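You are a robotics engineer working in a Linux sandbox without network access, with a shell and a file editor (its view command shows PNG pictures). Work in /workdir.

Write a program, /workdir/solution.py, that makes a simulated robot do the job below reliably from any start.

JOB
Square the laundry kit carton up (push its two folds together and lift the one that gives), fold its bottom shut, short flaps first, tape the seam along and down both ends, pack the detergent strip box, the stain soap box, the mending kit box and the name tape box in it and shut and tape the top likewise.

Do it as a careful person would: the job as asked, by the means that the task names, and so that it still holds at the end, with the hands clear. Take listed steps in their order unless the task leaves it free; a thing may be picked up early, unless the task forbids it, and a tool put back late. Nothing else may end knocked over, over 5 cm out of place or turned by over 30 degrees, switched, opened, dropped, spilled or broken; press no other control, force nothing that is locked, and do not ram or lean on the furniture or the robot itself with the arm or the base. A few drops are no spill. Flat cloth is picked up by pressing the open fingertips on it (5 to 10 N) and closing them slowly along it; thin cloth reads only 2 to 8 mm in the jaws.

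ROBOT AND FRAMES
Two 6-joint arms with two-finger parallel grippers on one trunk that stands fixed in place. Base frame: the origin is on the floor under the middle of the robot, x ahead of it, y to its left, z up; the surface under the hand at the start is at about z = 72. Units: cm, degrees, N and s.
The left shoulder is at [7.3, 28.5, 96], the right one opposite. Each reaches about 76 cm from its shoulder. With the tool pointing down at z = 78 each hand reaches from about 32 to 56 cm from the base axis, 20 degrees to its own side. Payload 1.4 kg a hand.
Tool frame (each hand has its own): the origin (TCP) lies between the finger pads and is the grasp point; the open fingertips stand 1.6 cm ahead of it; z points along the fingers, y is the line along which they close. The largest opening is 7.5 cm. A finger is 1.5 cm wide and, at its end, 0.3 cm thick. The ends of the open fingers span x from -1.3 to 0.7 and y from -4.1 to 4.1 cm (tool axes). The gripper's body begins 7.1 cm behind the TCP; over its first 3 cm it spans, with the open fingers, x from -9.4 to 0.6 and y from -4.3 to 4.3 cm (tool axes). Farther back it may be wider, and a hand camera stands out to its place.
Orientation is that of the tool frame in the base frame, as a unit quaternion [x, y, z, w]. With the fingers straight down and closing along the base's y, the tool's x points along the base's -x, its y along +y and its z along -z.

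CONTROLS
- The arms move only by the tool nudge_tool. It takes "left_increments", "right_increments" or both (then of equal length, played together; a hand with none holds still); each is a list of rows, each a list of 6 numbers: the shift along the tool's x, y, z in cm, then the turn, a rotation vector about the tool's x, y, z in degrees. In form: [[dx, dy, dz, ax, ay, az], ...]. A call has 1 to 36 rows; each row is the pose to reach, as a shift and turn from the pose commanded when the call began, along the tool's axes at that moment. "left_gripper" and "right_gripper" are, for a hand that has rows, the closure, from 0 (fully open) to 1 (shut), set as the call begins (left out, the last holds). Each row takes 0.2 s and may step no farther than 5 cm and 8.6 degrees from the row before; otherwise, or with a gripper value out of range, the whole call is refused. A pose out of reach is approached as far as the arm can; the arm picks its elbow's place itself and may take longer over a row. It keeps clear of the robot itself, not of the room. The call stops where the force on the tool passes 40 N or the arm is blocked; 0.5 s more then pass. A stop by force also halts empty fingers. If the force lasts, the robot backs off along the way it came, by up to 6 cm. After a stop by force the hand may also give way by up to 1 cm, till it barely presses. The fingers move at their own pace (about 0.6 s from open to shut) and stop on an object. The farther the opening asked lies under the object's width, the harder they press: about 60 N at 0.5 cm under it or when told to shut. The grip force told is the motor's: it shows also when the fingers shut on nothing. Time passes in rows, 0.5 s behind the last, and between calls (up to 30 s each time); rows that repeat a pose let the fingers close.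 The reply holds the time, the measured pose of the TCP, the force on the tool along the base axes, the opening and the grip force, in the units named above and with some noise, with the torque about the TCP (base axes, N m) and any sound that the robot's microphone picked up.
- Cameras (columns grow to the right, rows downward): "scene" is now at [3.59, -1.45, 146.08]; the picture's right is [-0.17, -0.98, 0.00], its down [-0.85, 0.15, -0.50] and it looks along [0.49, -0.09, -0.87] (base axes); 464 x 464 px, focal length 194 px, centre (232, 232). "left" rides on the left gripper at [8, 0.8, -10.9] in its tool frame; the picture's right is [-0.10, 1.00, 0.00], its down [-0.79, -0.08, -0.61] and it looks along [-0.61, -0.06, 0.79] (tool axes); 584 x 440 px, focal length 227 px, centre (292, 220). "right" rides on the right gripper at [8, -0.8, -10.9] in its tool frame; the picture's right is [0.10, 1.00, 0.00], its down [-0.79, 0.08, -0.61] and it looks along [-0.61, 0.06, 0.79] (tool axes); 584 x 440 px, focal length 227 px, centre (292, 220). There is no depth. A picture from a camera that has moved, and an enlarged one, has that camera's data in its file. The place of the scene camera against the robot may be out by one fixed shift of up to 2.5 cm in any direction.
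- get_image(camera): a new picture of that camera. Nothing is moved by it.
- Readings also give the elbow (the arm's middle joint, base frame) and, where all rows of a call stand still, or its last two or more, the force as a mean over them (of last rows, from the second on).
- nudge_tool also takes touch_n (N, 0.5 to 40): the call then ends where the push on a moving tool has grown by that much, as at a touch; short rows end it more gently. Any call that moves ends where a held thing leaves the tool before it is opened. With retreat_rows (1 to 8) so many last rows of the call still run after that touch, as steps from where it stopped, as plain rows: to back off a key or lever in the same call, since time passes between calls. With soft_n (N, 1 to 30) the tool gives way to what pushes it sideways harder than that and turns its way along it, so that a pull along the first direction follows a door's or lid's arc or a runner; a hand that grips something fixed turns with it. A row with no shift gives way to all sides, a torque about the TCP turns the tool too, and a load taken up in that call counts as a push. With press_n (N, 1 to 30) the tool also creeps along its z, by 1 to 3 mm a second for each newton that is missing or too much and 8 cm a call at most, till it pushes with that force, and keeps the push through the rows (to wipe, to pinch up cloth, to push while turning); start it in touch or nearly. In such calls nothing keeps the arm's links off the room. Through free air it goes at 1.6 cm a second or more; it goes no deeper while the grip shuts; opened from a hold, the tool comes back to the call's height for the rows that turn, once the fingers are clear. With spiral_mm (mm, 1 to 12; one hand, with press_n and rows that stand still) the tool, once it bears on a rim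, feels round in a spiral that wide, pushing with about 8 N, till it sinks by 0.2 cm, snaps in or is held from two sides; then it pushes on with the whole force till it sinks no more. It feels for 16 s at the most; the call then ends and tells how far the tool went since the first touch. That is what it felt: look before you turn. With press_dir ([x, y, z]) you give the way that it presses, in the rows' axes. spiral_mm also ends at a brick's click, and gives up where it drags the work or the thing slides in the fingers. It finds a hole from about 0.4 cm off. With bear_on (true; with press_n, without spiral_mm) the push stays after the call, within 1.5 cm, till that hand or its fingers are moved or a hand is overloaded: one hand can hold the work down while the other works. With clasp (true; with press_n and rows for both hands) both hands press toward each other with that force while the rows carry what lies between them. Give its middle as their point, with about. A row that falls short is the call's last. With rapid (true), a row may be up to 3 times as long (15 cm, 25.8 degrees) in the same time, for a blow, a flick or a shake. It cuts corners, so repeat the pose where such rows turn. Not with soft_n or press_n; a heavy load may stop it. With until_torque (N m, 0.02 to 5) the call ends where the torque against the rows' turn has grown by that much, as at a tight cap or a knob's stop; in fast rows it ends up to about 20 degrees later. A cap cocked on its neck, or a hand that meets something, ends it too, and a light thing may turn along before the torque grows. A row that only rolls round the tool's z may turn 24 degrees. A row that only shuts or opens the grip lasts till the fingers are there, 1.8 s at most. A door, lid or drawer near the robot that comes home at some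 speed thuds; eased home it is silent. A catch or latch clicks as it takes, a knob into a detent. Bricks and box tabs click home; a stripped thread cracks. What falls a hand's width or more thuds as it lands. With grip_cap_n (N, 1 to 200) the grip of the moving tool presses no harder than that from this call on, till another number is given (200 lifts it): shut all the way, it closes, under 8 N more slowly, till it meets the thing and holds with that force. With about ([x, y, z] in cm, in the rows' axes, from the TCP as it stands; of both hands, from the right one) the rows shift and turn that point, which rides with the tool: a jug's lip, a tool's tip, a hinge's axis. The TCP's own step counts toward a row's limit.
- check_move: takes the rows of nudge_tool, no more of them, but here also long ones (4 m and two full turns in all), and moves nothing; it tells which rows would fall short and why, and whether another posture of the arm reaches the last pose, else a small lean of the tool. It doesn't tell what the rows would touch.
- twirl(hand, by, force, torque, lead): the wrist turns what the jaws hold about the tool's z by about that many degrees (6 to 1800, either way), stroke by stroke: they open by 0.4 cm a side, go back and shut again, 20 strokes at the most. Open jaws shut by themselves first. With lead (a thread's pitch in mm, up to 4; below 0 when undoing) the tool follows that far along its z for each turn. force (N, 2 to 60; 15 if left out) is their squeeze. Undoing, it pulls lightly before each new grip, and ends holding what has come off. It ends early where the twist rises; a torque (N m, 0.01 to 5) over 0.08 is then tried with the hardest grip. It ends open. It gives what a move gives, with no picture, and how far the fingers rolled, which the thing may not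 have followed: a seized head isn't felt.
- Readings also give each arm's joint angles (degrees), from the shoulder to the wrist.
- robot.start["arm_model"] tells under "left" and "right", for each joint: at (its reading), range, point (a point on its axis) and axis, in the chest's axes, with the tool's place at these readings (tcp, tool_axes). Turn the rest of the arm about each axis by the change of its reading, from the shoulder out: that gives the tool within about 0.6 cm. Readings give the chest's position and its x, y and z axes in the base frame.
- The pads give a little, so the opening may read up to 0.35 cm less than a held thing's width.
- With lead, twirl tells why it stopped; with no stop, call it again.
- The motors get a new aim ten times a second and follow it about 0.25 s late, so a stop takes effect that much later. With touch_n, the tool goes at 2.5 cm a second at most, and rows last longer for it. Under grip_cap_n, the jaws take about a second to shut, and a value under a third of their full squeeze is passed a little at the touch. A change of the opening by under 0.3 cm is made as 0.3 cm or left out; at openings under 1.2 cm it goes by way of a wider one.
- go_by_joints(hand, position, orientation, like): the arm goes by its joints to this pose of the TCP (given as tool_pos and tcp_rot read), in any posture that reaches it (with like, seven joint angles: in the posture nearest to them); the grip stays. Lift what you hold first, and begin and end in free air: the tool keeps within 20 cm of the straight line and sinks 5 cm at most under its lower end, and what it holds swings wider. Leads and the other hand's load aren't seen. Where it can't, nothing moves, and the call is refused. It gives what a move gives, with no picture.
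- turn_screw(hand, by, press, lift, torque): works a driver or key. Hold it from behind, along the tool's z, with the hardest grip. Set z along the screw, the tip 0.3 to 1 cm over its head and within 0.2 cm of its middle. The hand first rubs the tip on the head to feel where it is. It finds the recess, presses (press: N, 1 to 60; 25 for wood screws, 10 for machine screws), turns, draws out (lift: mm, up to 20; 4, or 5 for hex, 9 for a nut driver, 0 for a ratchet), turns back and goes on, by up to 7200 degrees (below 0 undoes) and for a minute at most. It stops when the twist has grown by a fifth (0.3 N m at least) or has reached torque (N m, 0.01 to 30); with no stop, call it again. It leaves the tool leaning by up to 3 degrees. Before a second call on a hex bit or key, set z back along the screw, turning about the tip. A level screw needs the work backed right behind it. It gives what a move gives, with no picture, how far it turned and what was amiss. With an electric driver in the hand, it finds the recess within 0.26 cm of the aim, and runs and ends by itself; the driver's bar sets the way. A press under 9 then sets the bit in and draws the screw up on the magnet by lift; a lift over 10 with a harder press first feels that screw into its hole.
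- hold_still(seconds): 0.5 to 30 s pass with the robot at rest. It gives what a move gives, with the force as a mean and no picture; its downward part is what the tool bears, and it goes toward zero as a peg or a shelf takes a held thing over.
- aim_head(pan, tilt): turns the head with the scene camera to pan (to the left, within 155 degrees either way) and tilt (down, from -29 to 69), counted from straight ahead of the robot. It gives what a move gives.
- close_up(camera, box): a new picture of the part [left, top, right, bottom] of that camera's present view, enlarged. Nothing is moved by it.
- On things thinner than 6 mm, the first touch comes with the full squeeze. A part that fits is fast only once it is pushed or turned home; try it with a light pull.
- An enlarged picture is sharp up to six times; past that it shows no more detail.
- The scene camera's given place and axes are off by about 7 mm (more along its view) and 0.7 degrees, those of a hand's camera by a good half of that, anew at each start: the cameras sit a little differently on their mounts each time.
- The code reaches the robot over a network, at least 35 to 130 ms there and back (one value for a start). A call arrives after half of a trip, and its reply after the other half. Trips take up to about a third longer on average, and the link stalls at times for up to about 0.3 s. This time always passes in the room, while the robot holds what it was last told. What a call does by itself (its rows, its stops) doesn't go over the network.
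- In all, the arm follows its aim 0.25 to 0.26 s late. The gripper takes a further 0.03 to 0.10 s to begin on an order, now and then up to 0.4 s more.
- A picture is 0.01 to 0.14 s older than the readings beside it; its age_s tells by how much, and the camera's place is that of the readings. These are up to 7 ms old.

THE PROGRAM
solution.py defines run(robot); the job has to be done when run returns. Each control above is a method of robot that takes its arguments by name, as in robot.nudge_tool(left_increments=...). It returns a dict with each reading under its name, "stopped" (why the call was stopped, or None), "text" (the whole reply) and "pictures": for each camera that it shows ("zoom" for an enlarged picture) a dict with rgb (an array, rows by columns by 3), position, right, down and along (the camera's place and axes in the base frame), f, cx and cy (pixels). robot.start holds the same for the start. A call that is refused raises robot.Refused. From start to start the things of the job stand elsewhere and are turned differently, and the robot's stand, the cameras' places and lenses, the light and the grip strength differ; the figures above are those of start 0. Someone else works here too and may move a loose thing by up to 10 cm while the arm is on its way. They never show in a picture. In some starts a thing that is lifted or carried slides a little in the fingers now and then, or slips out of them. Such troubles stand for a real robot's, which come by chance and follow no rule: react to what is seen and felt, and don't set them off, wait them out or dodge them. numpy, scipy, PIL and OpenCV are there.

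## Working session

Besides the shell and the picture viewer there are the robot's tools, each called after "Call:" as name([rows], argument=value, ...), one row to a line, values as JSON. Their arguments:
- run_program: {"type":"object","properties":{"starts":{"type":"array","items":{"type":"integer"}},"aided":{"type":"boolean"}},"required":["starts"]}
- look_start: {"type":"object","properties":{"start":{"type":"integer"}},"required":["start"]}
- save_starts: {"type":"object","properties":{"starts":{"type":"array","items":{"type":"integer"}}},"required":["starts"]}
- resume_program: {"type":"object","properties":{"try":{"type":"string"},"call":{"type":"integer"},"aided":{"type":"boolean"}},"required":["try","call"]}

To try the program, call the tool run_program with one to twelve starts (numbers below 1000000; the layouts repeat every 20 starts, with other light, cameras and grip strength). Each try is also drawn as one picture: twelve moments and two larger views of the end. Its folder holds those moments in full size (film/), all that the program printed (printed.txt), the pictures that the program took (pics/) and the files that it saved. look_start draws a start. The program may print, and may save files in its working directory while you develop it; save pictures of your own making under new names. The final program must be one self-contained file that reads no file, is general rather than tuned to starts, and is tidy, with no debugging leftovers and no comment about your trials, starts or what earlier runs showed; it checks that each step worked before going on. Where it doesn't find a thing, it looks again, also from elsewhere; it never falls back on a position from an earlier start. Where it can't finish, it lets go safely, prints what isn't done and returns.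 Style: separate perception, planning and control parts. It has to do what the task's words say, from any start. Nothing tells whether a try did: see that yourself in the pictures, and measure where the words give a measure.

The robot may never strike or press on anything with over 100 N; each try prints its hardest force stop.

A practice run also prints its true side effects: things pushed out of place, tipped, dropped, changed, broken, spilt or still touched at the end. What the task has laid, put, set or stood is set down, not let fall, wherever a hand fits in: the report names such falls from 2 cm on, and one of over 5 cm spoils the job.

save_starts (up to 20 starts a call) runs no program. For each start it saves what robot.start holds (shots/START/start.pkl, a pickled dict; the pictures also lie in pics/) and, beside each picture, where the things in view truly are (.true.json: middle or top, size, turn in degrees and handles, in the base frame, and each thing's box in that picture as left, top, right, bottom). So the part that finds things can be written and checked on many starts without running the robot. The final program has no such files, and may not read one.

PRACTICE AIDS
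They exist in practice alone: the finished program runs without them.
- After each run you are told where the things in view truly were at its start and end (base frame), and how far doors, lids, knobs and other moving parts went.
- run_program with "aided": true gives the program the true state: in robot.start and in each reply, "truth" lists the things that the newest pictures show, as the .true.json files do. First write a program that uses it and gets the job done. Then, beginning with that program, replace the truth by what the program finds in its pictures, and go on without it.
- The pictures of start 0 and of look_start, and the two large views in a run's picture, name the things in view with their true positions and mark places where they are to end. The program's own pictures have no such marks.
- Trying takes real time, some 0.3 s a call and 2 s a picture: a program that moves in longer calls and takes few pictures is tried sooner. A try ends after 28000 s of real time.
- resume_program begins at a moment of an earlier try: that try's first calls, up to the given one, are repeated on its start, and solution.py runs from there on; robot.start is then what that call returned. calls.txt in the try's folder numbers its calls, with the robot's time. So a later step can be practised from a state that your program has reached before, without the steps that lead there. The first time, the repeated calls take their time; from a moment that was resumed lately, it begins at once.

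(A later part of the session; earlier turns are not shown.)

View /workdir/v/m.png

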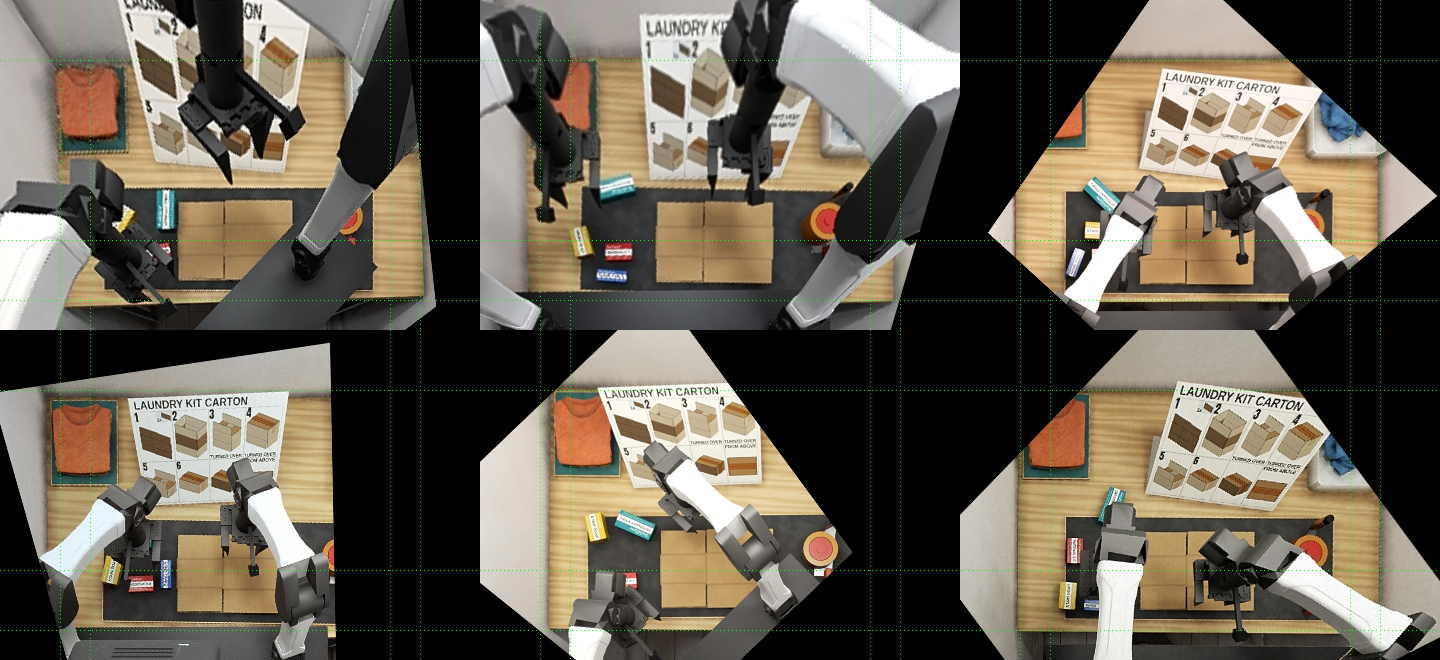

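```bash
cd /workdir; wc -l dev/*.py; cat mk.sh; cat dev/base.py dev/ctl.py
```

```text
  143 dev/base.py
   26 dev/camerr.py
  239 dev/ctl.py
   28 dev/e1.py
   27 dev/e10.py
   23 dev/e11.py
   16 dev/e12.py
   18 dev/e13.py
   14 dev/e14.py
   23 dev/e15.py
   19 dev/e16.py
    7 dev/e17.py
   16 dev/e18.py
   13 dev/e19.py
   39 dev/e2.py
   24 dev/e20.py
   28 dev/e21.py
   14 dev/e22.py
   20 dev/e23.py
   19 dev/e24.py
   18 dev/e25.py
   22 dev/e26.py
   28 dev/e3.py
   12 dev/e4.py
   35 dev/e5.py
   32 dev/e6.py
   18 dev/e7.py
   35 dev/e8.py
   31 dev/e9.py
  120 dev/fl.py
   13 dev/kin_test.py
    3 dev/off.py
   94 dev/plan.py
   21 dev/rect.py
   22 dev/s_flip.py
   32 dev/s_half.py
   22 dev/s_hold.py
    9 dev/s_p2.py
   30 dev/s_pinch.py
   27 dev/s_short.py
    6 dev/s_stage.py
   18 dev/s_stiff.py
   27 dev/s_tape.py
   27 dev/s_tape2.py
   26 dev/sq.py
   28 dev/tools.py
   29 dev/tp.py
   78 dev/x.py
   60 dev/y.py
 1679 total
#!/bin/bash
# usage: mk.sh file...   (files in dev/, concatenated after base+ctl)
cd /workdir; f=""; for a in "$@"; do f="$f dev/$a.py"; done; cat dev/base.py dev/ctl.py $f > solution.py; python3 -c "import ast;ast.parse(open('solution.py').read())"
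import math
import re
import numpy as np
import cv2
from scipy.spatial.transform import Rotation, Slerp

X, Y, Z = np.eye(3)


def unit(v):
    v = np.asarray(v, float)
    return v / np.linalg.norm(v)


def rot(axis, degrees):
    """Rotation matrix about an axis."""
    return cv2.Rodrigues(unit(axis) * np.radians(degrees))[0]


def rotvec(R):
    """Rotation vector of a matrix, in degrees."""
    return Rotation.from_matrix(R).as_rotvec(degrees=True)


def pose(R=None, p=(0, 0, 0)):
    T = np.eye(4)
    if R is not None:
        T[:3, :3] = R
    T[:3, 3] = p
    return T


def inv(T):
    return pose(T[:3, :3].T, -T[:3, :3].T @ T[:3, 3])


def apply(T, points):
    return np.asarray(points, float) @ T[:3, :3].T + T[:3, 3]


def shifted(T, v):
    return pose(T[:3, :3], T[:3, 3] + np.asarray(v, float))


def turned(T, axis, degrees, about):
    R = rot(axis, degrees)
    about = np.asarray(about, float)
    return pose(R, about - R @ about) @ T


def axes_zx(z, x):
    """Tool axes with the fingers along z and the camera side as near to x as can be."""
    z = unit(z)
    x = unit(np.asarray(x, float) - z * np.dot(x, z))
    return np.column_stack([x, np.cross(z, x), z])


def between(A, B, s):
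    w = rotvec(A[:3, :3].T @ B[:3, :3])
    return pose(A[:3, :3] @ cv2.Rodrigues(np.radians(w * s))[0], A[:3, 3] * (1 - s) + B[:3, 3] * s)


def gap(A, B):
    """Distance (cm) and angle (degrees) between two poses."""
    return np.linalg.norm(A[:3, 3] - B[:3, 3]), np.linalg.norm(rotvec(A[:3, :3].T @ B[:3, :3]))


class Kinematics:
    """One arm's geometry in the base frame: yaw, three pitches, wrist yaw and roll."""
    USED = [0, 1, 3, 4, 5, 6]
    STRAIGHT = np.array([0.0, 0.0, 90.0, 0.0, 90.0, 0.0])
    STIFFNESS = np.array([3.5, 4.5, 4.5, 0.28, 0.27, 0.13])  # N m per degree

    def __init__(self, model, chest):
        self.at = np.array(model['at'])[self.USED]
        self.range = np.array(model['range'])[self.USED]
        self.points = np.array(model['point'])[self.USED] + chest
        self.axes = np.array([unit(model['axis'][i]) for i in self.USED])
        u, _, vt = np.linalg.svd(np.array(model['tool_axes']).T)
        self.home = pose(u @ vt, np.array(model['tcp']) + chest)
        tool, p, a = self.chain(self.STRAIGHT)
        self.base, self.shoulder = p[0], p[1] - p[0] * [1, 1, 0]
        self.upper = np.linalg.norm(p[2] - p[1])
        self.fore = np.linalg.norm(p[3] - p[2])
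        self.fore_rise = np.arctan2(p[3, 2] - p[2, 2], p[3, 0] - p[2, 0])
        self.wrist = p[4, 0] - p[3, 0]
        self.wrist_in_tool = apply(inv(tool), [p[4, 0], p[3, 1], p[3, 2]])
        self.signs = np.sign([a[0, 2], a[4, 2], a[5, 0]])

    def chain(self, q):
        R, t = np.eye(3), np.zeros(3)
        points, axes = np.empty((6, 3)), np.empty((6, 3))
        for i in range(6):
            points[i], axes[i] = R @ self.points[i] + t, R @ self.axes[i]
            step = cv2.Rodrigues(axes[i] * np.radians(q[i] - self.at[i]))[0]
            R, t = step @ R, step @ (t - points[i]) + points[i]
        return pose(R, t) @ self.home, points, axes

    def forward(self, q):
        return self.chain(q)[0]

    def solve(self, T):
        """Joint angles (elbow up, limits ignored) for a pose; None when it is out of reach."""
        w = T[:3, :3] @ self.wrist_in_tool + T[:3, 3]
        dx, dy = w[0] - self.base[0], w[1] - self.base[1]
        yaw, radius = math.atan2(dy, dx), math.hypot(dx, dy)
        c, s = math.cos(yaw), math.sin(yaw)
        (xa, _, za), (xb, _, zb), (xc, _, zc) = np.array([[c, s, 0], [-s, c, 0], [0, 0, 1]]) @ T[:3, :3]
        pitch = math.atan2(-zc, za)
        side = math.asin(max(-1.0, min(1.0, zb)))
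        cp, sp = math.cos(pitch), math.sin(pitch)
        ahead, up = xa * cp - xc * sp, xa * sp + xc * cp
        roll = math.atan2(xb * math.cos(side) - ahead * math.sin(side), -up)
        r = radius - self.wrist * cp - self.shoulder[0]
        h = w[2] + self.wrist * sp - self.shoulder[2]
        d = math.hypot(r, h)
        if not abs(self.upper - self.fore) < d < self.upper + self.fore:
            return None
        lift = math.atan2(h, r) + math.acos((self.upper ** 2 + d * d - self.fore ** 2) / (2 * self.upper * d))
        if lift < -math.pi / 2:
            lift += 2 * math.pi
        fore = math.atan2(h - self.upper * math.sin(lift), r - self.upper * math.cos(lift))
        shoulder = math.pi / 2 - lift
        elbow = self.fore_rise - fore - shoulder
        bend = (pitch - shoulder - elbow + math.pi) % (2 * math.pi) - math.pi
        a, b, c = self.signs
        return self.STRAIGHT + np.degrees([a * yaw, shoulder, elbow, bend, b * side, c * roll])

    def straining(self, T, force, point):
        """The pose to command so that the soft arm stands at T and pushes with a force at a point of the tool."""
        q = self.solve(T)
        if q is None:
            return T
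        tool, points, axes = self.chain(q)
        torques = np.cross(axes, apply(T, point) - points) @ np.asarray(force, float) / 100
        return self.forward(q + torques / self.STIFFNESS) @ inv(tool) @ T

    def margin(self, T):
        """Degrees left to the nearest joint limit at a pose."""
        q = self.solve(T)
        if q is None:
            return -180.0
        return float(np.minimum(q - self.range[:, 0], self.range[:, 1] - q).min())


class Camera:
    """A picture with its pinhole model."""

    def __init__(self, picture):
        self.rgb = np.ascontiguousarray(picture['rgb'], dtype=np.uint8)
        u, _, vt = np.linalg.svd(np.column_stack([picture['right'], picture['down'], picture['along']]))
        self.T = pose(u @ vt, picture['position'])
        self.f, self.centre = picture['f'], np.array([picture['cx'], picture['cy']]) - 0.5

    def project(self, points):
        p = apply(inv(self.T), points)
        return p[..., :2] / np.maximum(p[..., 2:], 1e-3) * self.f + self.centre

    def rays(self, pixels):
        d = (np.asarray(pixels, float) - self.centre) / self.f
        return np.concatenate([d, np.ones(d.shape[:-1] + (1,))], -1) @ self.T[:3, :3].T

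    def on_level(self, pixels, z):
        d = self.rays(pixels)
        return self.T[:3, 3] + d * ((z - self.T[2, 3]) / d[..., 2:])


class Arm:
    def __init__(self, side, start):
        self.side = side
        self.kin = Kinematics(start['arm_model'][side], np.array(start['chest position']))
        self.read(start)
        self.aim = self.pose.copy()

    def read(self, reply):
        s = self.side
        self.pose = pose(Rotation.from_quat(reply[s + '_tcp_rot']).as_matrix(), reply[s + '_tool_pos'])
        self.force = np.array(reply[s + '_wrist_force'], float)
        self.torque = np.array(reply[s + '_torque'], float)
        self.width = reply[s + '_width']
        self.q = np.array(reply[s + '_joint angles'])[Kinematics.USED]


class Rig:
    """The robot, commanded by absolute poses."""
    VERBOSE = True

    def __init__(self, robot):
        self.robot = robot
        self.left, self.right = Arm('left', robot.start), Arm('right', robot.start)
        self.arms = {'left': self.left, 'right': self.right}
        self.reply = robot.start
        self.n = 0
        self.mem = {}
        self.saved = {}

    def resume(self, run, n):
        import pickle
        self.saved = pickle.load(open(f'/workdir/runs/{run}/state.pkl', 'rb'))
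        self.n = n
        self.left.aim, self.right.aim, self.mem = pickle.loads(self.saved[n])

    def mark(self, tag=''):
        import pickle
        self.saved[self.n] = pickle.dumps((self.left.aim, self.right.aim, self.mem))
        pickle.dump(self.saved, open('state.pkl', 'wb'))
        print('== MARK', tag, self.n)

    def call(self, name, **kw):
        self.n += 1
        return getattr(self.robot, name)(**kw)

    def take(self, reply):
        self.reply = reply
        for arm in self.arms.values():
            arm.read(reply)

    def picture(self, camera, box=None):
        if box is None:
            r = self.call('get_image', camera=camera)
            c = Camera(r['pictures'][camera])
        else:
            r = self.call('close_up', camera=camera, box=[int(v) for v in box])
            c = Camera(r['pictures']['zoom'])
        c.truth = r.get('truth')
        c.n = self.n
        return c

    def move(self, left=None, right=None, speed=15.0, spin=35.0, grip=None, hold=0, **options):
        """Run the hands through their waypoints together; returns why it stopped early, or None."""
        paths = {}
        for side, way in (('left', left), ('right', right)):
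            if way is not None:
                paths[side] = [self.arms[side].aim] + (list(way) if isinstance(way, list) else [way])
        legs = max(len(p) for p in paths.values())
        rows = {side: [] for side in paths}
        for side, p in paths.items():
            p += [p[-1]] * (legs - len(p))
        for i in range(1, legs):
            gaps = [gap(p[i - 1], p[i]) for p in paths.values()]
            n = max(1, math.ceil(max(max(d / min(0.2 * speed, 4.8), a / min(0.2 * spin, 8.3)) for d, a in gaps) - 1e-6))
            for side, p in paths.items():
                rows[side] += [between(p[i - 1], p[i], (k + 1) / n) for k in range(n)]
        for side in rows:
            rows[side] += [rows[side][-1]] * hold
        for side in rows:
            worst = min(rows[side], key=self.arms[side].kin.margin)
            if self.arms[side].kin.margin(worst) < 2:
                print('!! limit', side, self.arms[side].kin.solve(worst))
        total = len(next(iter(rows.values())))
        size = math.ceil(total / math.ceil(total / 36))
        for first in range(0, total, size):
            kw = dict(options)
            for side in rows:
                back = inv(self.arms[side].aim)
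                steps = [back @ T for T in rows[side][first:first + size]]
                kw[side + '_increments'] = [[round(float(v), 3) for v in (*S[:3, 3], *rotvec(S[:3, :3]))] for S in steps]
                if grip and side in grip:
                    kw[side + '_gripper'] = float(grip[side])
            reply = self.call('nudge_tool', **kw)
            self.take(reply)
            short = [k for k in reply if 'out of reach' in k]
            for side in rows:
                arm = self.arms[side]
                chunk = rows[side][first:first + size]
                if any(side in k for k in short):
                    arm.aim = arm.pose.copy()
                elif reply['stopped']:
                    arm.aim = self.stop_aim(arm, [arm.aim] + chunk, reply['stopped'])
                else:
                    arm.aim = chunk[-1]
            if not options.get('press_n'):
                import pickle
                with open('log.pkl', 'ab') as f:
                    for side in rows:
                        a = self.arms[side]
                        pickle.dump((side, a.aim, a.pose, a.q, a.force, a.torque, hold, bool(reply['stopped'])), f)
            if self.VERBOSE or short or (reply['stopped'] and 'touch_n' not in options):
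                self.log(rows, reply)
            if reply['stopped'] or short:
                return reply['stopped'] or reply[short[0]]
        return None

    def servo(self, left=None, right=None, tries=3, within=0.3, limit=22.0, level=False, **options):
        """Bring the soft arms to poses by adding their present lag to the command; True when they got there."""
        goals = {s: T for s, T in (('left', left), ('right', right)) if T is not None}
        for _ in range(tries):
            aims = {}
            for side, T in goals.items():
                arm = self.arms[side]
                lag = arm.aim[:3, 3] - arm.pose[:3, 3]
                if level:
                    lag[2] = min(max(lag[2], -0.8), 1.2)
                aims[side] = pose(arm.aim[:3, :3] @ arm.pose[:3, :3].T @ T[:3, :3], T[:3, 3] + lag)
            if self.move(**aims, **options):
                return False
            misses = [apply(self.arms[s].pose, TIP) - apply(T, TIP) for s, T in goals.items()]
            if max(np.linalg.norm(m[:2] if level else m) for m in misses) < within:
                return True
            if max(np.linalg.norm(self.arms[s].force) for s in goals) > limit:
                break
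        return False

    @staticmethod
    def stop_aim(arm, rows, why):
        """Where the command lies after a stop: on the rows, as far along as the tool got."""
        if "on the row's line" not in why:
            return arm.pose.copy()
        last = min(int(re.search(r'row (\d+)', why).group(1)), len(rows) - 1)
        near = [between(rows[i], rows[i + 1], s) for i in range(max(0, last - 4), last) for s in np.linspace(0, 1, 21)]
        return min(near, key=lambda T: np.hypot(*np.multiply(gap(T, arm.pose), (1, 0.1))))

    def log(self, sides, reply):
        s = f"#{self.n} t={reply['t']}"
        for side in sides:
            a = self.arms[side]
            s += f" {side[0].upper()} p={a.pose[:3, 3].round(1).tolist()} e={(a.pose[:3, 3] - a.aim[:3, 3]).round(2).tolist()} r={rotvec(a.pose[:3, :3] @ a.aim[:3, :3].T).round(1).tolist()} F={a.force.tolist()} w={a.width}"
        known = ('stopped', 'text', 't', 'truth', 'pictures', 'chest position', 'chest axes', 'head pan, tilt')
        for k, v in reply.items():
            if k not in known and not k.startswith(('left_', 'right_', 'stopped')) and 'joints allow' not in k:
                s += f' | {k}: {v}'
        if reply['stopped']:
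            s += ' | STOP ' + str(reply['stopped']).replace("the force on the tool changed by as much as was asked; the commanded pose now lies on the row's line, as far along as the tool got", 'touch')
        print(s)

    def travel(self, left=None, right=None, **options):
        """Go to poses along straight lines in joint space."""
        goals = {s: T for s, T in (('left', left), ('right', right)) if T is not None}
        ends = {s: (self.arms[s].kin.solve(self.arms[s].aim), self.arms[s].kin.solve(T)) for s, T in goals.items()}
        n = max(2, int(max(np.abs(b - a).max() for a, b in ends.values()) / 6) + 1)
        ways = {s: [self.arms[s].kin.forward(a + (b - a) * k / n) for k in range(1, n)] + [goals[s]] for s, (a, b) in ends.items()}
        options.setdefault('speed', 24)
        options.setdefault('spin', 42)
        return self.move(**ways, **options)

    def shot(self, name, camera='scene', at=None, size=25):
        """Debug picture."""
        if at is None:
            c = self.picture(camera)
        else:
            if not hasattr(self, 'scene0'):
                self.scene0 = self.picture('scene')
            c0 = self.scene0
            u = c0.project(at)
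            h = c0.f * size / 2 / np.linalg.norm(np.array(at) - c0.T[:3, 3])
            u = np.clip(u, h, 464 - h) if h < 232 else np.array([232, 232])
            h = min(h, 232)
            c = self.picture('scene', [u[0] - h, u[1] - h, u[0] + h, u[1] + h])
        import pickle
        from PIL import Image
        Image.fromarray(c.rgb).save(name + '.png')
        pickle.dump(dict(T=c.T, f=c.f, centre=c.centre, truth=c.truth, left=self.left.pose, right=self.right.pose, n=self.n), open(name + '.pkl', 'wb'))
        return c


def tool_down(yaw=0.0, lean=0.0):
    """Tool axes pointing down, turned by yaw, the fingers leant forward by lean."""
    return rot(Z, yaw) @ rot(Y, 180 - lean)


TIP = np.array([-0.3, 0, 1.6])


def tip_at(R, p, tip=TIP):
    return pose(R, np.asarray(p, float) - R @ tip)


def things(g):
    return {t['name'].replace('laundry kit carton', 'c'): t for t in g.reply.get('truth', [])}


def state(g, tag=''):
    T = things(g)
    s = '>> ' + tag
    for n, t in sorted(T.items()):
        if n == 'c':
            s += f" C{t['centre']} yaw{t['yaw']} tilt{t['tilt']}"
        elif 'now' in t:
            w = n.split()
            if n == 'c left wall' or (w[-1] == 'flap' and abs(t['now']) > 0.5):
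                s += f" {w[1][0].upper()}{w[2][0]}={t['now']:.0f}"
    print(s)
```

```bash
cd /workdir; cat dev/plan.py dev/x.py dev/sq.py dev/fl.py
```

```text
BOARD_Z = 72.9
HAND = np.array([[-1.8, 2.2, -8.8, 2.3], [-1.8, -2.2, -8.8, 2.3], [-7.0, 2.2, -8.8, 2.3], [-7.0, -2.2, -8.8, 2.3],
                 [-4.4, 0, -12.5, 3.2], [-4.4, 0, -17.0, 3.6], [1.5, 0, -12.5, 1.2], [5.0, 0, -12.5, 1.2],
                 [9.0, 0, -12.3, 2.1]])
FINGER = np.array([[-0.3, 0.2, 1.1, 0.5], [-0.5, 0.5, -1.2, 1.0], [-2.6, 0.7, -2.8, 1.0], [-0.6, 0.9, -4.2, 1.3],
                   [-5.0, 1.0, -5.0, 1.3], [-8.8, 1.1, -6.8, 1.6], [-0.6, 1.2, -6.8, 1.4]])


def hand_balls(opening):
    finger = FINGER + [0, opening / 2, 0, 0]
    return np.vstack([np.stack([finger, finger * [1, -1, 1, 1]], 1).reshape(-1, 4), HAND])


def placed(T, balls):
    return np.column_stack([apply(T, balls[:, :3]), balls[:, 3]])


def arm_balls(kin, q):
    """Balls round the wrist, the forearm and the upper arm's outer half."""
    yaw = math.radians(q[0] - kin.STRAIGHT[0]) * kin.signs[0]
    a = math.radians(q[1])
    b = a + math.radians(q[2] - 90)
    c = b + math.radians(q[3])
    ahead = lambda t: np.array([math.cos(t), -math.sin(t)])
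    up = lambda t: np.array([math.sin(t), math.cos(t)])
    shoulder = kin.shoulder[[0, 2]]
    elbow = shoulder + kin.upper * up(a)
    root = elbow + kin.fore * math.sin(kin.fore_rise) * up(b)
    wrist = root + kin.fore * math.cos(kin.fore_rise) * ahead(b)
    flat = np.array([wrist + kin.wrist * ahead(c) + 5.5 * up(c), wrist + 2 * ahead(c) + 2 * up(c), wrist] +
                    [wrist + (root - wrist) * s for s in (0.25, 0.5, 0.75, 1.0)] + [elbow, (elbow + shoulder) / 2])
    return np.column_stack([kin.base[0] + flat[:, 0] * math.cos(yaw), kin.base[1] + flat[:, 0] * math.sin(yaw), flat[:, 1],
                            [3.6, 3.8, 4.0, 3.6, 3.6, 3.8, 4.5, 5.0, 4.0]])


class Block:
    """An obstacle: a box with a pose and half sizes."""

    def __init__(self, T, half):
        self.T, self.back, self.half = T, inv(T), np.asarray(half, float)

    def distance(self, balls):
        d = np.abs(apply(self.back, balls[:, :3])) - self.half
        return float((np.linalg.norm(np.maximum(d, 0), axis=1) + np.minimum(d.max(1), 0) - balls[:, 3]).min())


PLATFORM = Block(pose(p=[3.25, 0, 86.9]), [11.75, 41.5, 2.4])
MAST = Block(pose(p=[0, 0, 120]), [4, 4, 31])


def apart(a, b):
    return float((np.linalg.norm(a[:, None, :3] - b[None, :, :3], axis=2) - a[:, None, 3] - b[None, :, 3]).min())


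def body(kin, T, opening=0.0, load=None):
    """An arm's balls at a tool pose and its ease there: 1 for every 5 degrees to the nearest joint limit."""
    q = kin.solve(T)
    if q is None:
        return None, -30.0
    ease = min(np.minimum(q - kin.range[:, 0], kin.range[:, 1] - q).min(), (q[2] - 20) / 1.5) / 5
    parts = [placed(T, hand_balls(opening)), arm_balls(kin, q)] + ([] if load is None else [placed(T, load)])
    return np.vstack(parts), ease


def room_left(kin, T, opening=0.0, blocks=(), load=None):
    """The least of the joints' ease and the distances (cm) to the robot's body, the board and other obstacles."""
    balls, ease = body(kin, T, opening, load)
    if balls is None:
        return ease
    bulk = balls[4:2 * len(FINGER) + len(HAND) + 9]
    return min(ease, PLATFORM.distance(balls) - 1, (bulk[:, 2] - bulk[:, 3]).min() - BOARD_Z, *(b.distance(balls) for b in blocks), 99)


def rate(arm, poses, opening=0.0, blocks=(), load=None):
    """The least room along some key poses."""
    worst = 99.0
    for T in poses:
        worst = min(worst, room_left(arm.kin, T, opening, blocks, load))
        if worst < -10:
            break
    return worst


def best_pair(g, lefts, rights, opening=0.0, blocks=(), keep=8, enough=4.0):
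    """Of each hand's options (cost, poses, tag), the two that leave the most room, also to each other."""
    short = []
    for arm, options in ((g.left, lefts), (g.right, rights)):
        rated = [(min(rate(arm, poses, opening, blocks), enough) - cost, poses, tag) for cost, poses, tag in options]
        rated.sort(key=lambda r: -r[0])
        short.append([(r, [body(arm.kin, T, opening)[0] for T in poses], tag) for r, poses, tag in rated[:keep] if r > -10])
    pairs = [(min(a, b, min(apart(p, q) for p, q in zip(A, B)) - 1) + 0.2 * (a + b), s, t) for a, A, s in short[0] for b, B, t in short[1]]
    return max(pairs, key=lambda p: p[0]) if pairs else (-99, None, None)

HOLD = pose(tool_down(0, 25), [-9, -2.45, 2.3])
ROLLER = np.array([11, -6.0, 2.9])


def gun_at(p, d, theta, hold=HOLD):
    """Tool pose with the roller's middle at p, pulled along d, tilted by theta."""
    d = unit(d)
    c, s = math.cos(math.radians(theta)), math.sin(math.radians(theta))
    u, v = -d * c - Z * s, -d * s + Z * c
    R = np.column_stack([u, v, np.cross(u, v)])
    return pose(R, np.asarray(p, float) - R @ ROLLER) @ hold


CAM = {s: pose(np.column_stack([unit([-0.1 * k, 1, 0]), np.cross(unit([-.61, -.06 * k, .79]), unit([-0.1 * k, 1, 0])), unit([-.61, -.06 * k, .79])]), [8, .8 * k, -10.9]) for s, k in (('left', 1), ('right', -1))}


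def look_pose(arm, eye, target, off=20):
    """Tool pose that puts the camera at eye with target `off` degrees above the picture's middle."""
    best = None
    a = unit(np.array(target, float) - eye)
    for r in range(0, 360, 10):
        x = rot(a, r) @ unit(np.cross(a, Z))
        C = np.column_stack([x, np.cross(a, x), a]) @ rot(X, -off)
        T = pose(C, eye) @ inv(CAM[arm.side])
        u, _, vt = np.linalg.svd(T[:3, :3]); T[:3, :3] = u @ vt
        m = min(arm.kin.margin(T), 30) + 0.5 * min(T[2, 3] - 80, 10)
        if best is None or m > best[0]:
            best = m, T
    return best[1]


def true_carton(g):
    T = things(g)
    loc = {'front': [0, 0, -7.67], 'back': [0, 0, 7.67], 'left': [0, 11.15, 0], 'right': [0, -11.15, 0]}
    a, b = [], []
    for n, t in T.items():
        w = n.split()
        if n == 'c':
            a.append(loc['front']); b.append(t['centre'])
        elif w[0] == 'c' and w[-1] == 'wall':
            a.append(loc[w[1]]); b.append(t['centre'])
        elif w[0] == 'c' and w[-1] == 'flap':
            h = (5.05 if w[1] in ('front', 'back') else 4.65) * (1 if w[2] == 'top' else -1)
            a.append(np.add(loc[w[1]], [h, 0, 0])); b.append(t['pivot'])
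    a, b = np.array(a, float), np.array(b, float)
    R = Rotation.align_vectors(b - b.mean(0), a - a.mean(0))[0].as_matrix()
    return pose(R, b.mean(0) - R @ a.mean(0))


def show(g, tag=''):
    C = true_carton(g)
    s = f'>> {tag} C{C[:3, 3].round(1)} ex{C[:3, 0].round(2)} ey{C[:3, 1].round(2)}'
    for n, t in sorted(things(g).items()):
        w = n.split()
        if 'now' in t and (n in ('c left wall', 'c right wall') or (w[-1] == 'flap' and abs(t['now']) > 1.5)):
            s += f" {w[1][0].upper()}{w[2][0]}={t['now']:.0f}"
    print(s, 'FL', g.left.force, 'FR', g.right.force)


def clasp(side, s, pitch, squeeze=0.0):
    inward = Y * (-1 if side == 'left' else 1)
    z = inward * np.sin(np.radians(s)) + rot(Y, pitch) @ X * np.cos(np.radians(s))
    R = axes_zx(z, inward)
    return pose(R, -inward * (11.3 - squeeze) + 1.8 * Z - R @ [0.7, 0, 1.6])


np.set_printoptions(precision=2, suppress=True)


def roof_pinch(t, al, roll, bend=0, depth=2.0):
    p = np.array([-12.75 + depth, -t, 7.67]); n = Z
    z = rot(n, al) @ X; y = n * roll
    return turned(pose(np.column_stack([np.cross(y, z), y, z]), p), Y, bend, p)


def yaw_of(C):
    return math.degrees(math.atan2(-C[0, 1], C[1, 1]))

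def square(g):
    R=g.right; L=g.left
    c=things(g)['c']; B=pose(rot(Z,c['yaw']+90),[*c['centre'][:2],72.9])   # front wall centre
    D=tool_down(); ey=B[:3,1]
    FACE=np.array([-0.3,0.95,-0.6])
    lp=lambda y,z,f=0,dn=0,lean=28: L.kin.straining(B@tip_at(rot(X,-lean)@tool_down(0,10),[0,y,z]),-f*ey-dn*Z,TIP)
    rp=lambda y,z,f=0,lean=5,fw=15: R.kin.straining(B@tip_at(rot(X,lean)@tool_down(0,fw),[0,y,z]),f*ey,TIP)
    fp=lambda a,r,lean=-25: B@tip_at(rot(X,lean)@tool_down(0,28),[0,-10.8-r*np.cos(np.radians(a)),r*np.sin(np.radians(a))],FACE)
    tip=lambda a: apply(inv(B)@a.pose,TIP).round(2)
    def st(t): pass
    g.travel(left=lp(12,4),right=rp(-27.5,4),grip={'left':1,'right':1})
    g.move(left=lp(12,-2),speed=2,touch_n=8); zl=tip(L)[2]
    g.move(right=rp(-27.5,-2),speed=2,touch_n=8); zr=tip(R)[2]
    g.move(left=lp(12,zl,0,2),right=rp(-27.5,zr+.2),speed=3,hold=1); st('down')
    g.move(left=lp(11.3,zl,3,3),right=rp(-26.3,zr+.3,3),speed=3,hold=1); st('touch')
    g.move(left=lp(11.3,zl,28,1),right=rp(-26.3,zr+.3,28),speed=4,hold=1); st('press')
    g.move(right=rp(-26.3,zr+2.7,28),speed=2,hold=1); st('lift')
    way=((18,14,15.2),(28,10,15),(40,7,14.6),(55,4,14.2),(70,2,14),(85,1,13.5),(97,1,13.2))
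    g.move(left=[lp(11.3,zl,max(f,2),3) for a,f,_ in way],right=[rp(-11-r*np.cos(np.radians(a)),zr+.2+r*np.sin(np.radians(a)),f,5-a*.05,15+a*.1) for a,f,r in way],speed=5); st('90')
    g.move(right=fp(102,14.6),speed=4,spin=20)
    g.move(left=[lp(13,4),lp(28,14)],speed=8)
    g.move(right=[fp(a,14.3) for a in (112,125,141)],speed=5,hold=1); g.call('hold_still',seconds=HOLD_S)
    g.move(right=[fp(a,14.5) for a in (125,110,95,85)]+[fp(70,17,-10)],speed=6); state(g,'back')
    g.move(right=shifted(R.aim,[0,-6,5]))
    g.mark('square')

def spin_tube(g, goal):
    """Yaw the lying tube by pushing on two corners of its roof."""
    R=g.right; L=g.left
    C=true_carton(g); c=C[:2,3]; y0=yaw_of(C)
    at=lambda a: pose(rot(Z,a),[*c,72.9])
    def lp(a,out=0,z=13.2): return tip_at(tool_down(-30+(a-y0)*.45,25),apply(at(a),[12.75+1.6+out,7,z]))
    def rp(a,out=0,z=13.2): return tip_at(tool_down(20+(a-y0)*.45,22),apply(at(a),[-12.75-1.4-out,-7,z]))
    g.travel(left=lp(y0,2,20),right=rp(y0,2,20),grip={'left':1,'right':1})
    g.move(left=[lp(y0,2),lp(y0)],right=[rp(y0,2),rp(y0)],speed=8); show(g,'touch')
    A=np.linspace(y0,goal,8)[1:]
    g.move(left=[lp(a) for a in A],right=[rp(a) for a in A],speed=8); show(g,'spun')
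    g.move(left=[lp(goal,3),lp(goal,3,21)],right=[rp(goal,3),rp(goal,3,21)],speed=12)
    g.mark('spun')

def stand_up(g, W):
    R=g.right; L=g.left
    C=true_carton(g); y0=yaw_of(C); C=pose(rot(Z,y0),[*C[:2,3],72.9+7.85])
    G=roof_pinch(3,-35,1,0,2.5); G0=roof_pinch(3,-35,1,20,2.5)
    g.travel(left=pose(tool_down(-10,20),[30,35,100]),right=shifted(C@G0,-5*C[:3,0]+3*Z),grip={'right':0})
    g.move(right=shifted(C@G0,1.8*Z),speed=8)
    g.move(right=R.aim,grip={'right':1},hold=3); show(g,f'pinched {R.width}')
    y1=yaw_of(W)
    way=[]
    for a in (20,35,50,65,78,90):
        s=(a-20)/70; h=12.75*math.sin(math.radians(a))+7.85*math.cos(math.radians(a))+(1.0 if a<90 else 1.5)
        way.append(pose(rot(Z,y0+(y1-y0)*s)@rot(Y,a),[*(C[:2,3]*(1-s)+W[:2,3]*s),72.9+h])@G)
    g.move(right=way[:3],speed=8,spin=25); show(g,'50')
    g.move(right=way[3:],speed=8,spin=25); show(g,'90')
    g.move(right=shifted(R.aim,-3*Z),speed=2,touch_n=4); show(g,'down')
    g.move(right=R.aim,grip={'right':0.3},hold=2)
    g.move(right=shifted(R.aim,6*Z)@pose(rot(Y,0))); show(g,'stood')
    g.mark('stood')

def standing(g):
    C=true_carton(g); a=C[:3,1]*np.sign(C[0,1])
    return pose(rot(Z,math.degrees(math.atan2(a[1],a[0]))),[*C[:2,3],72.9]), C[2,3]+5.05-72.9

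def fold_short(g,S,H,hold=8):
    R=g.right; L=g.left
    def tip(k,phi,r,up=0):
        lean=np.interp(phi,[0,90,140],[42,27,24]); s,c=math.sin(math.radians(phi)),math.cos(math.radians(phi))
        Rm=tool_down(-72 if k>0 else 72,lean)
        return S@tip_at(Rm,[k*(11.15-r*s+.7*c),0,H-.4+r*c+.5*s+up])
    g.travel(left=tip(1,-22,6,5),right=tip(-1,-22,6,5),grip={'left':1,'right':1})
    P=[(-22,6),(0,5.5),(20,5.5),(45,5.5),(70,5.5),(90,5.5)]
    g.move(left=[tip(1,*p) for p in P[:4]],right=[tip(-1,*p) for p in P[:4]],speed=5); show(g,'45')
    g.move(left=[tip(1,*p) for p in P[4:]],right=[tip(-1,*p) for p in P[4:]],speed=5); show(g,'90')
    P=[(110,5.5),(125,5.8),(140,6)]
    g.move(left=[tip(1,*p) for p in P],right=[tip(-1,*p) for p in P],speed=4); show(g,'140')
    g.take(g.call('hold_still',seconds=hold))
    P=[(115,5.8),(90,5.5),(80,5.5,5),(80,5.5,10)]
    g.move(left=[tip(1,*p) for p in P],right=[tip(-1,*p) for p in P],speed=8); show(g,'off')
    g.mark('short')

def fold_long(g,S,H,hold=8):
    R=g.right; L=g.left
    def tip(k,phi,r,up=0):
        s,c=math.sin(math.radians(phi)),math.cos(math.radians(phi))
        return S@tip_at(tool_down(-k*65,45),[0,k*(7.67-r*s+.8*c),H+r*c+.7*s+up])
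    g.move(left=[tip(1,-25,6,7),tip(1,-25,6)],right=[tip(-1,-25,6,7),tip(-1,-25,6)])
    for P in ([(0,5.5),(20,5.5),(45,5.3)],[(70,5),(88,5)],[(100,5)],[(112,5)]):
        g.move(left=[tip(1,*p) for p in P],right=[tip(-1,*p) for p in P],speed=4,touch_n=25); show(g,str(P[-1]))
        if R.force[2]>15: break
    g.take(g.call('hold_still',seconds=hold)); show(g,'held')
    P=[(80,5),(50,5.5),(30,6,3)]
    g.move(left=[tip(1,*p) for p in P],right=[tip(-1,*p) for p in P],speed=6); show(g,'off')
    g.mark('long')

def crease_short(g,S,H,hold=20):
    park={1:S@pose(tool_down(-50,35),[0,20,30]),-1:S@pose(tool_down(40,35),[-3,-20,30])}
    for k,side in ((-1,'right'),(1,'left')):
        def tip(phi,r,up=0):
            s,c=math.sin(math.radians(phi)),math.cos(math.radians(phi))
            return S@tip_at(tool_down(-12*k,24 if k>0 else 16),[k*(11.15-r*s+.7*c),0,H-.4+r*c+.5*s+up])
        if k<0: g.move(left=park[1],right=tip(70,5.5,5))
        else: g.move(left=tip(70,5.5,5))
        for P in ([(70,5.5),(90,5.5),(110,5.5)],[(125,5.8)],[(138,6)],[(150,6)]):
            stop=g.move(**{side:[tip(*p) for p in P]},speed=4,touch_n=12); show(g,str(P[-1]))
            if stop: break
        g.take(g.call('hold_still',seconds=hold))
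        g.move(**{side:[tip(115,5.8),tip(90,5.5),tip(80,5.5,5),tip(80,5.5,9),park[k]]},speed=10); show(g,'off')
    g.mark('creased')

def push_short(g,S,H,first=0):
    h0=H-.4
    def tip(k,A,h,t,lean,f):
        arm=g.left if k>0 else g.right
        return arm.kin.straining(S@tip_at(tool_down(-80*k if k>0 else 80,lean),[k*A,k*t,h0+h]),S[:3,:3]@[k*f,0,0],TIP)
    def go(P,**k): return g.move(left=[tip(1,*p) for p in P],right=[tip(-1,*p) for p in P],**k)
    go([(6.4,7,1,30,0),(6.4,2.5,1,28,0),(6.4,0,2,25,0),(6.7,-2,3,22,1),(7.2,-3.6,3,19,2)],speed=5); show(g,'in')
    for p in ((8.2,-4.2,3.3,16,3),(8.9,-4.8,3.5,13,4),(9.3,-5.0,3.5,12,5)):
        go([p],speed=4,hold=1); show(g,str(p)); print([apply(inv(S)@a.pose,TIP)-[0,0,h0] for a in (g.left,g.right)])
    g.take(g.call('hold_still',seconds=20)); show(g,'held')
    go([(7.4,-3.3,3,19,1),(7,0,2,25,0),(7,4,1,30,0),(7,11,3,40,0)],speed=8); show(g,'off')
    g.mark('short')
    return min(t['now'] for n,t in things(g).items() if n in ('c left bottom flap','c right bottom flap'))

def shut_long(g,S,H):
    def tip(k,t,h,lean,fd=0):
        arm=g.left if k>0 else g.right
        return arm.kin.straining(S@tip_at(tool_down(-k*80,lean),[0,k*t,H+h]),[0,0,-fd],TIP)
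    def go(P,**k): return g.move(left=[tip(1,*p) for p in P],right=[tip(-1,*p) for p in P],**k)
    go([(12,11,36),(11.5,6.3,28)])
    for p in ((9.3,6.1,26),(8.3,5.7,26),(7.3,5.3,28),(6.0,4.9,32),(4.6,4.2,38),(3.4,2.8,44)):
        ok=g.servo(tip(1,*p),tip(-1,*p),tries=2,within=.6,level=True,speed=4); show(g,f'{p} {ok} {g.n}')
    if min(things(g)[f'c {n} bottom flap']['now'] for n in ('front','back'))<40: return False
    go([(2.9,.6,46,5)],speed=4); show(g,'90')
    go([(2.9,.3,46,12)],speed=4); show(g,'90')
    g.take(g.call('hold_still',seconds=20))
    go([(3.3,2.6,44),(5,6,44),(9,12,44)],speed=8); show(g,'off')
    g.mark('long'); return True

def fetch_gun(g,B):
    T=B@pose(None,[3.55,-32.25,0])@HOLD
    g.travel(right=shifted(T,[0,0,12]),grip={'right':0.3})
    g.move(right=T,speed=6,hold=3)
    g.move(right=T,grip={'right':1},hold=4)
    g.move(right=shifted(T,[0,0,20]),speed=8,hold=1); print('gun',g.right.width)
    g.mark('gun')
```

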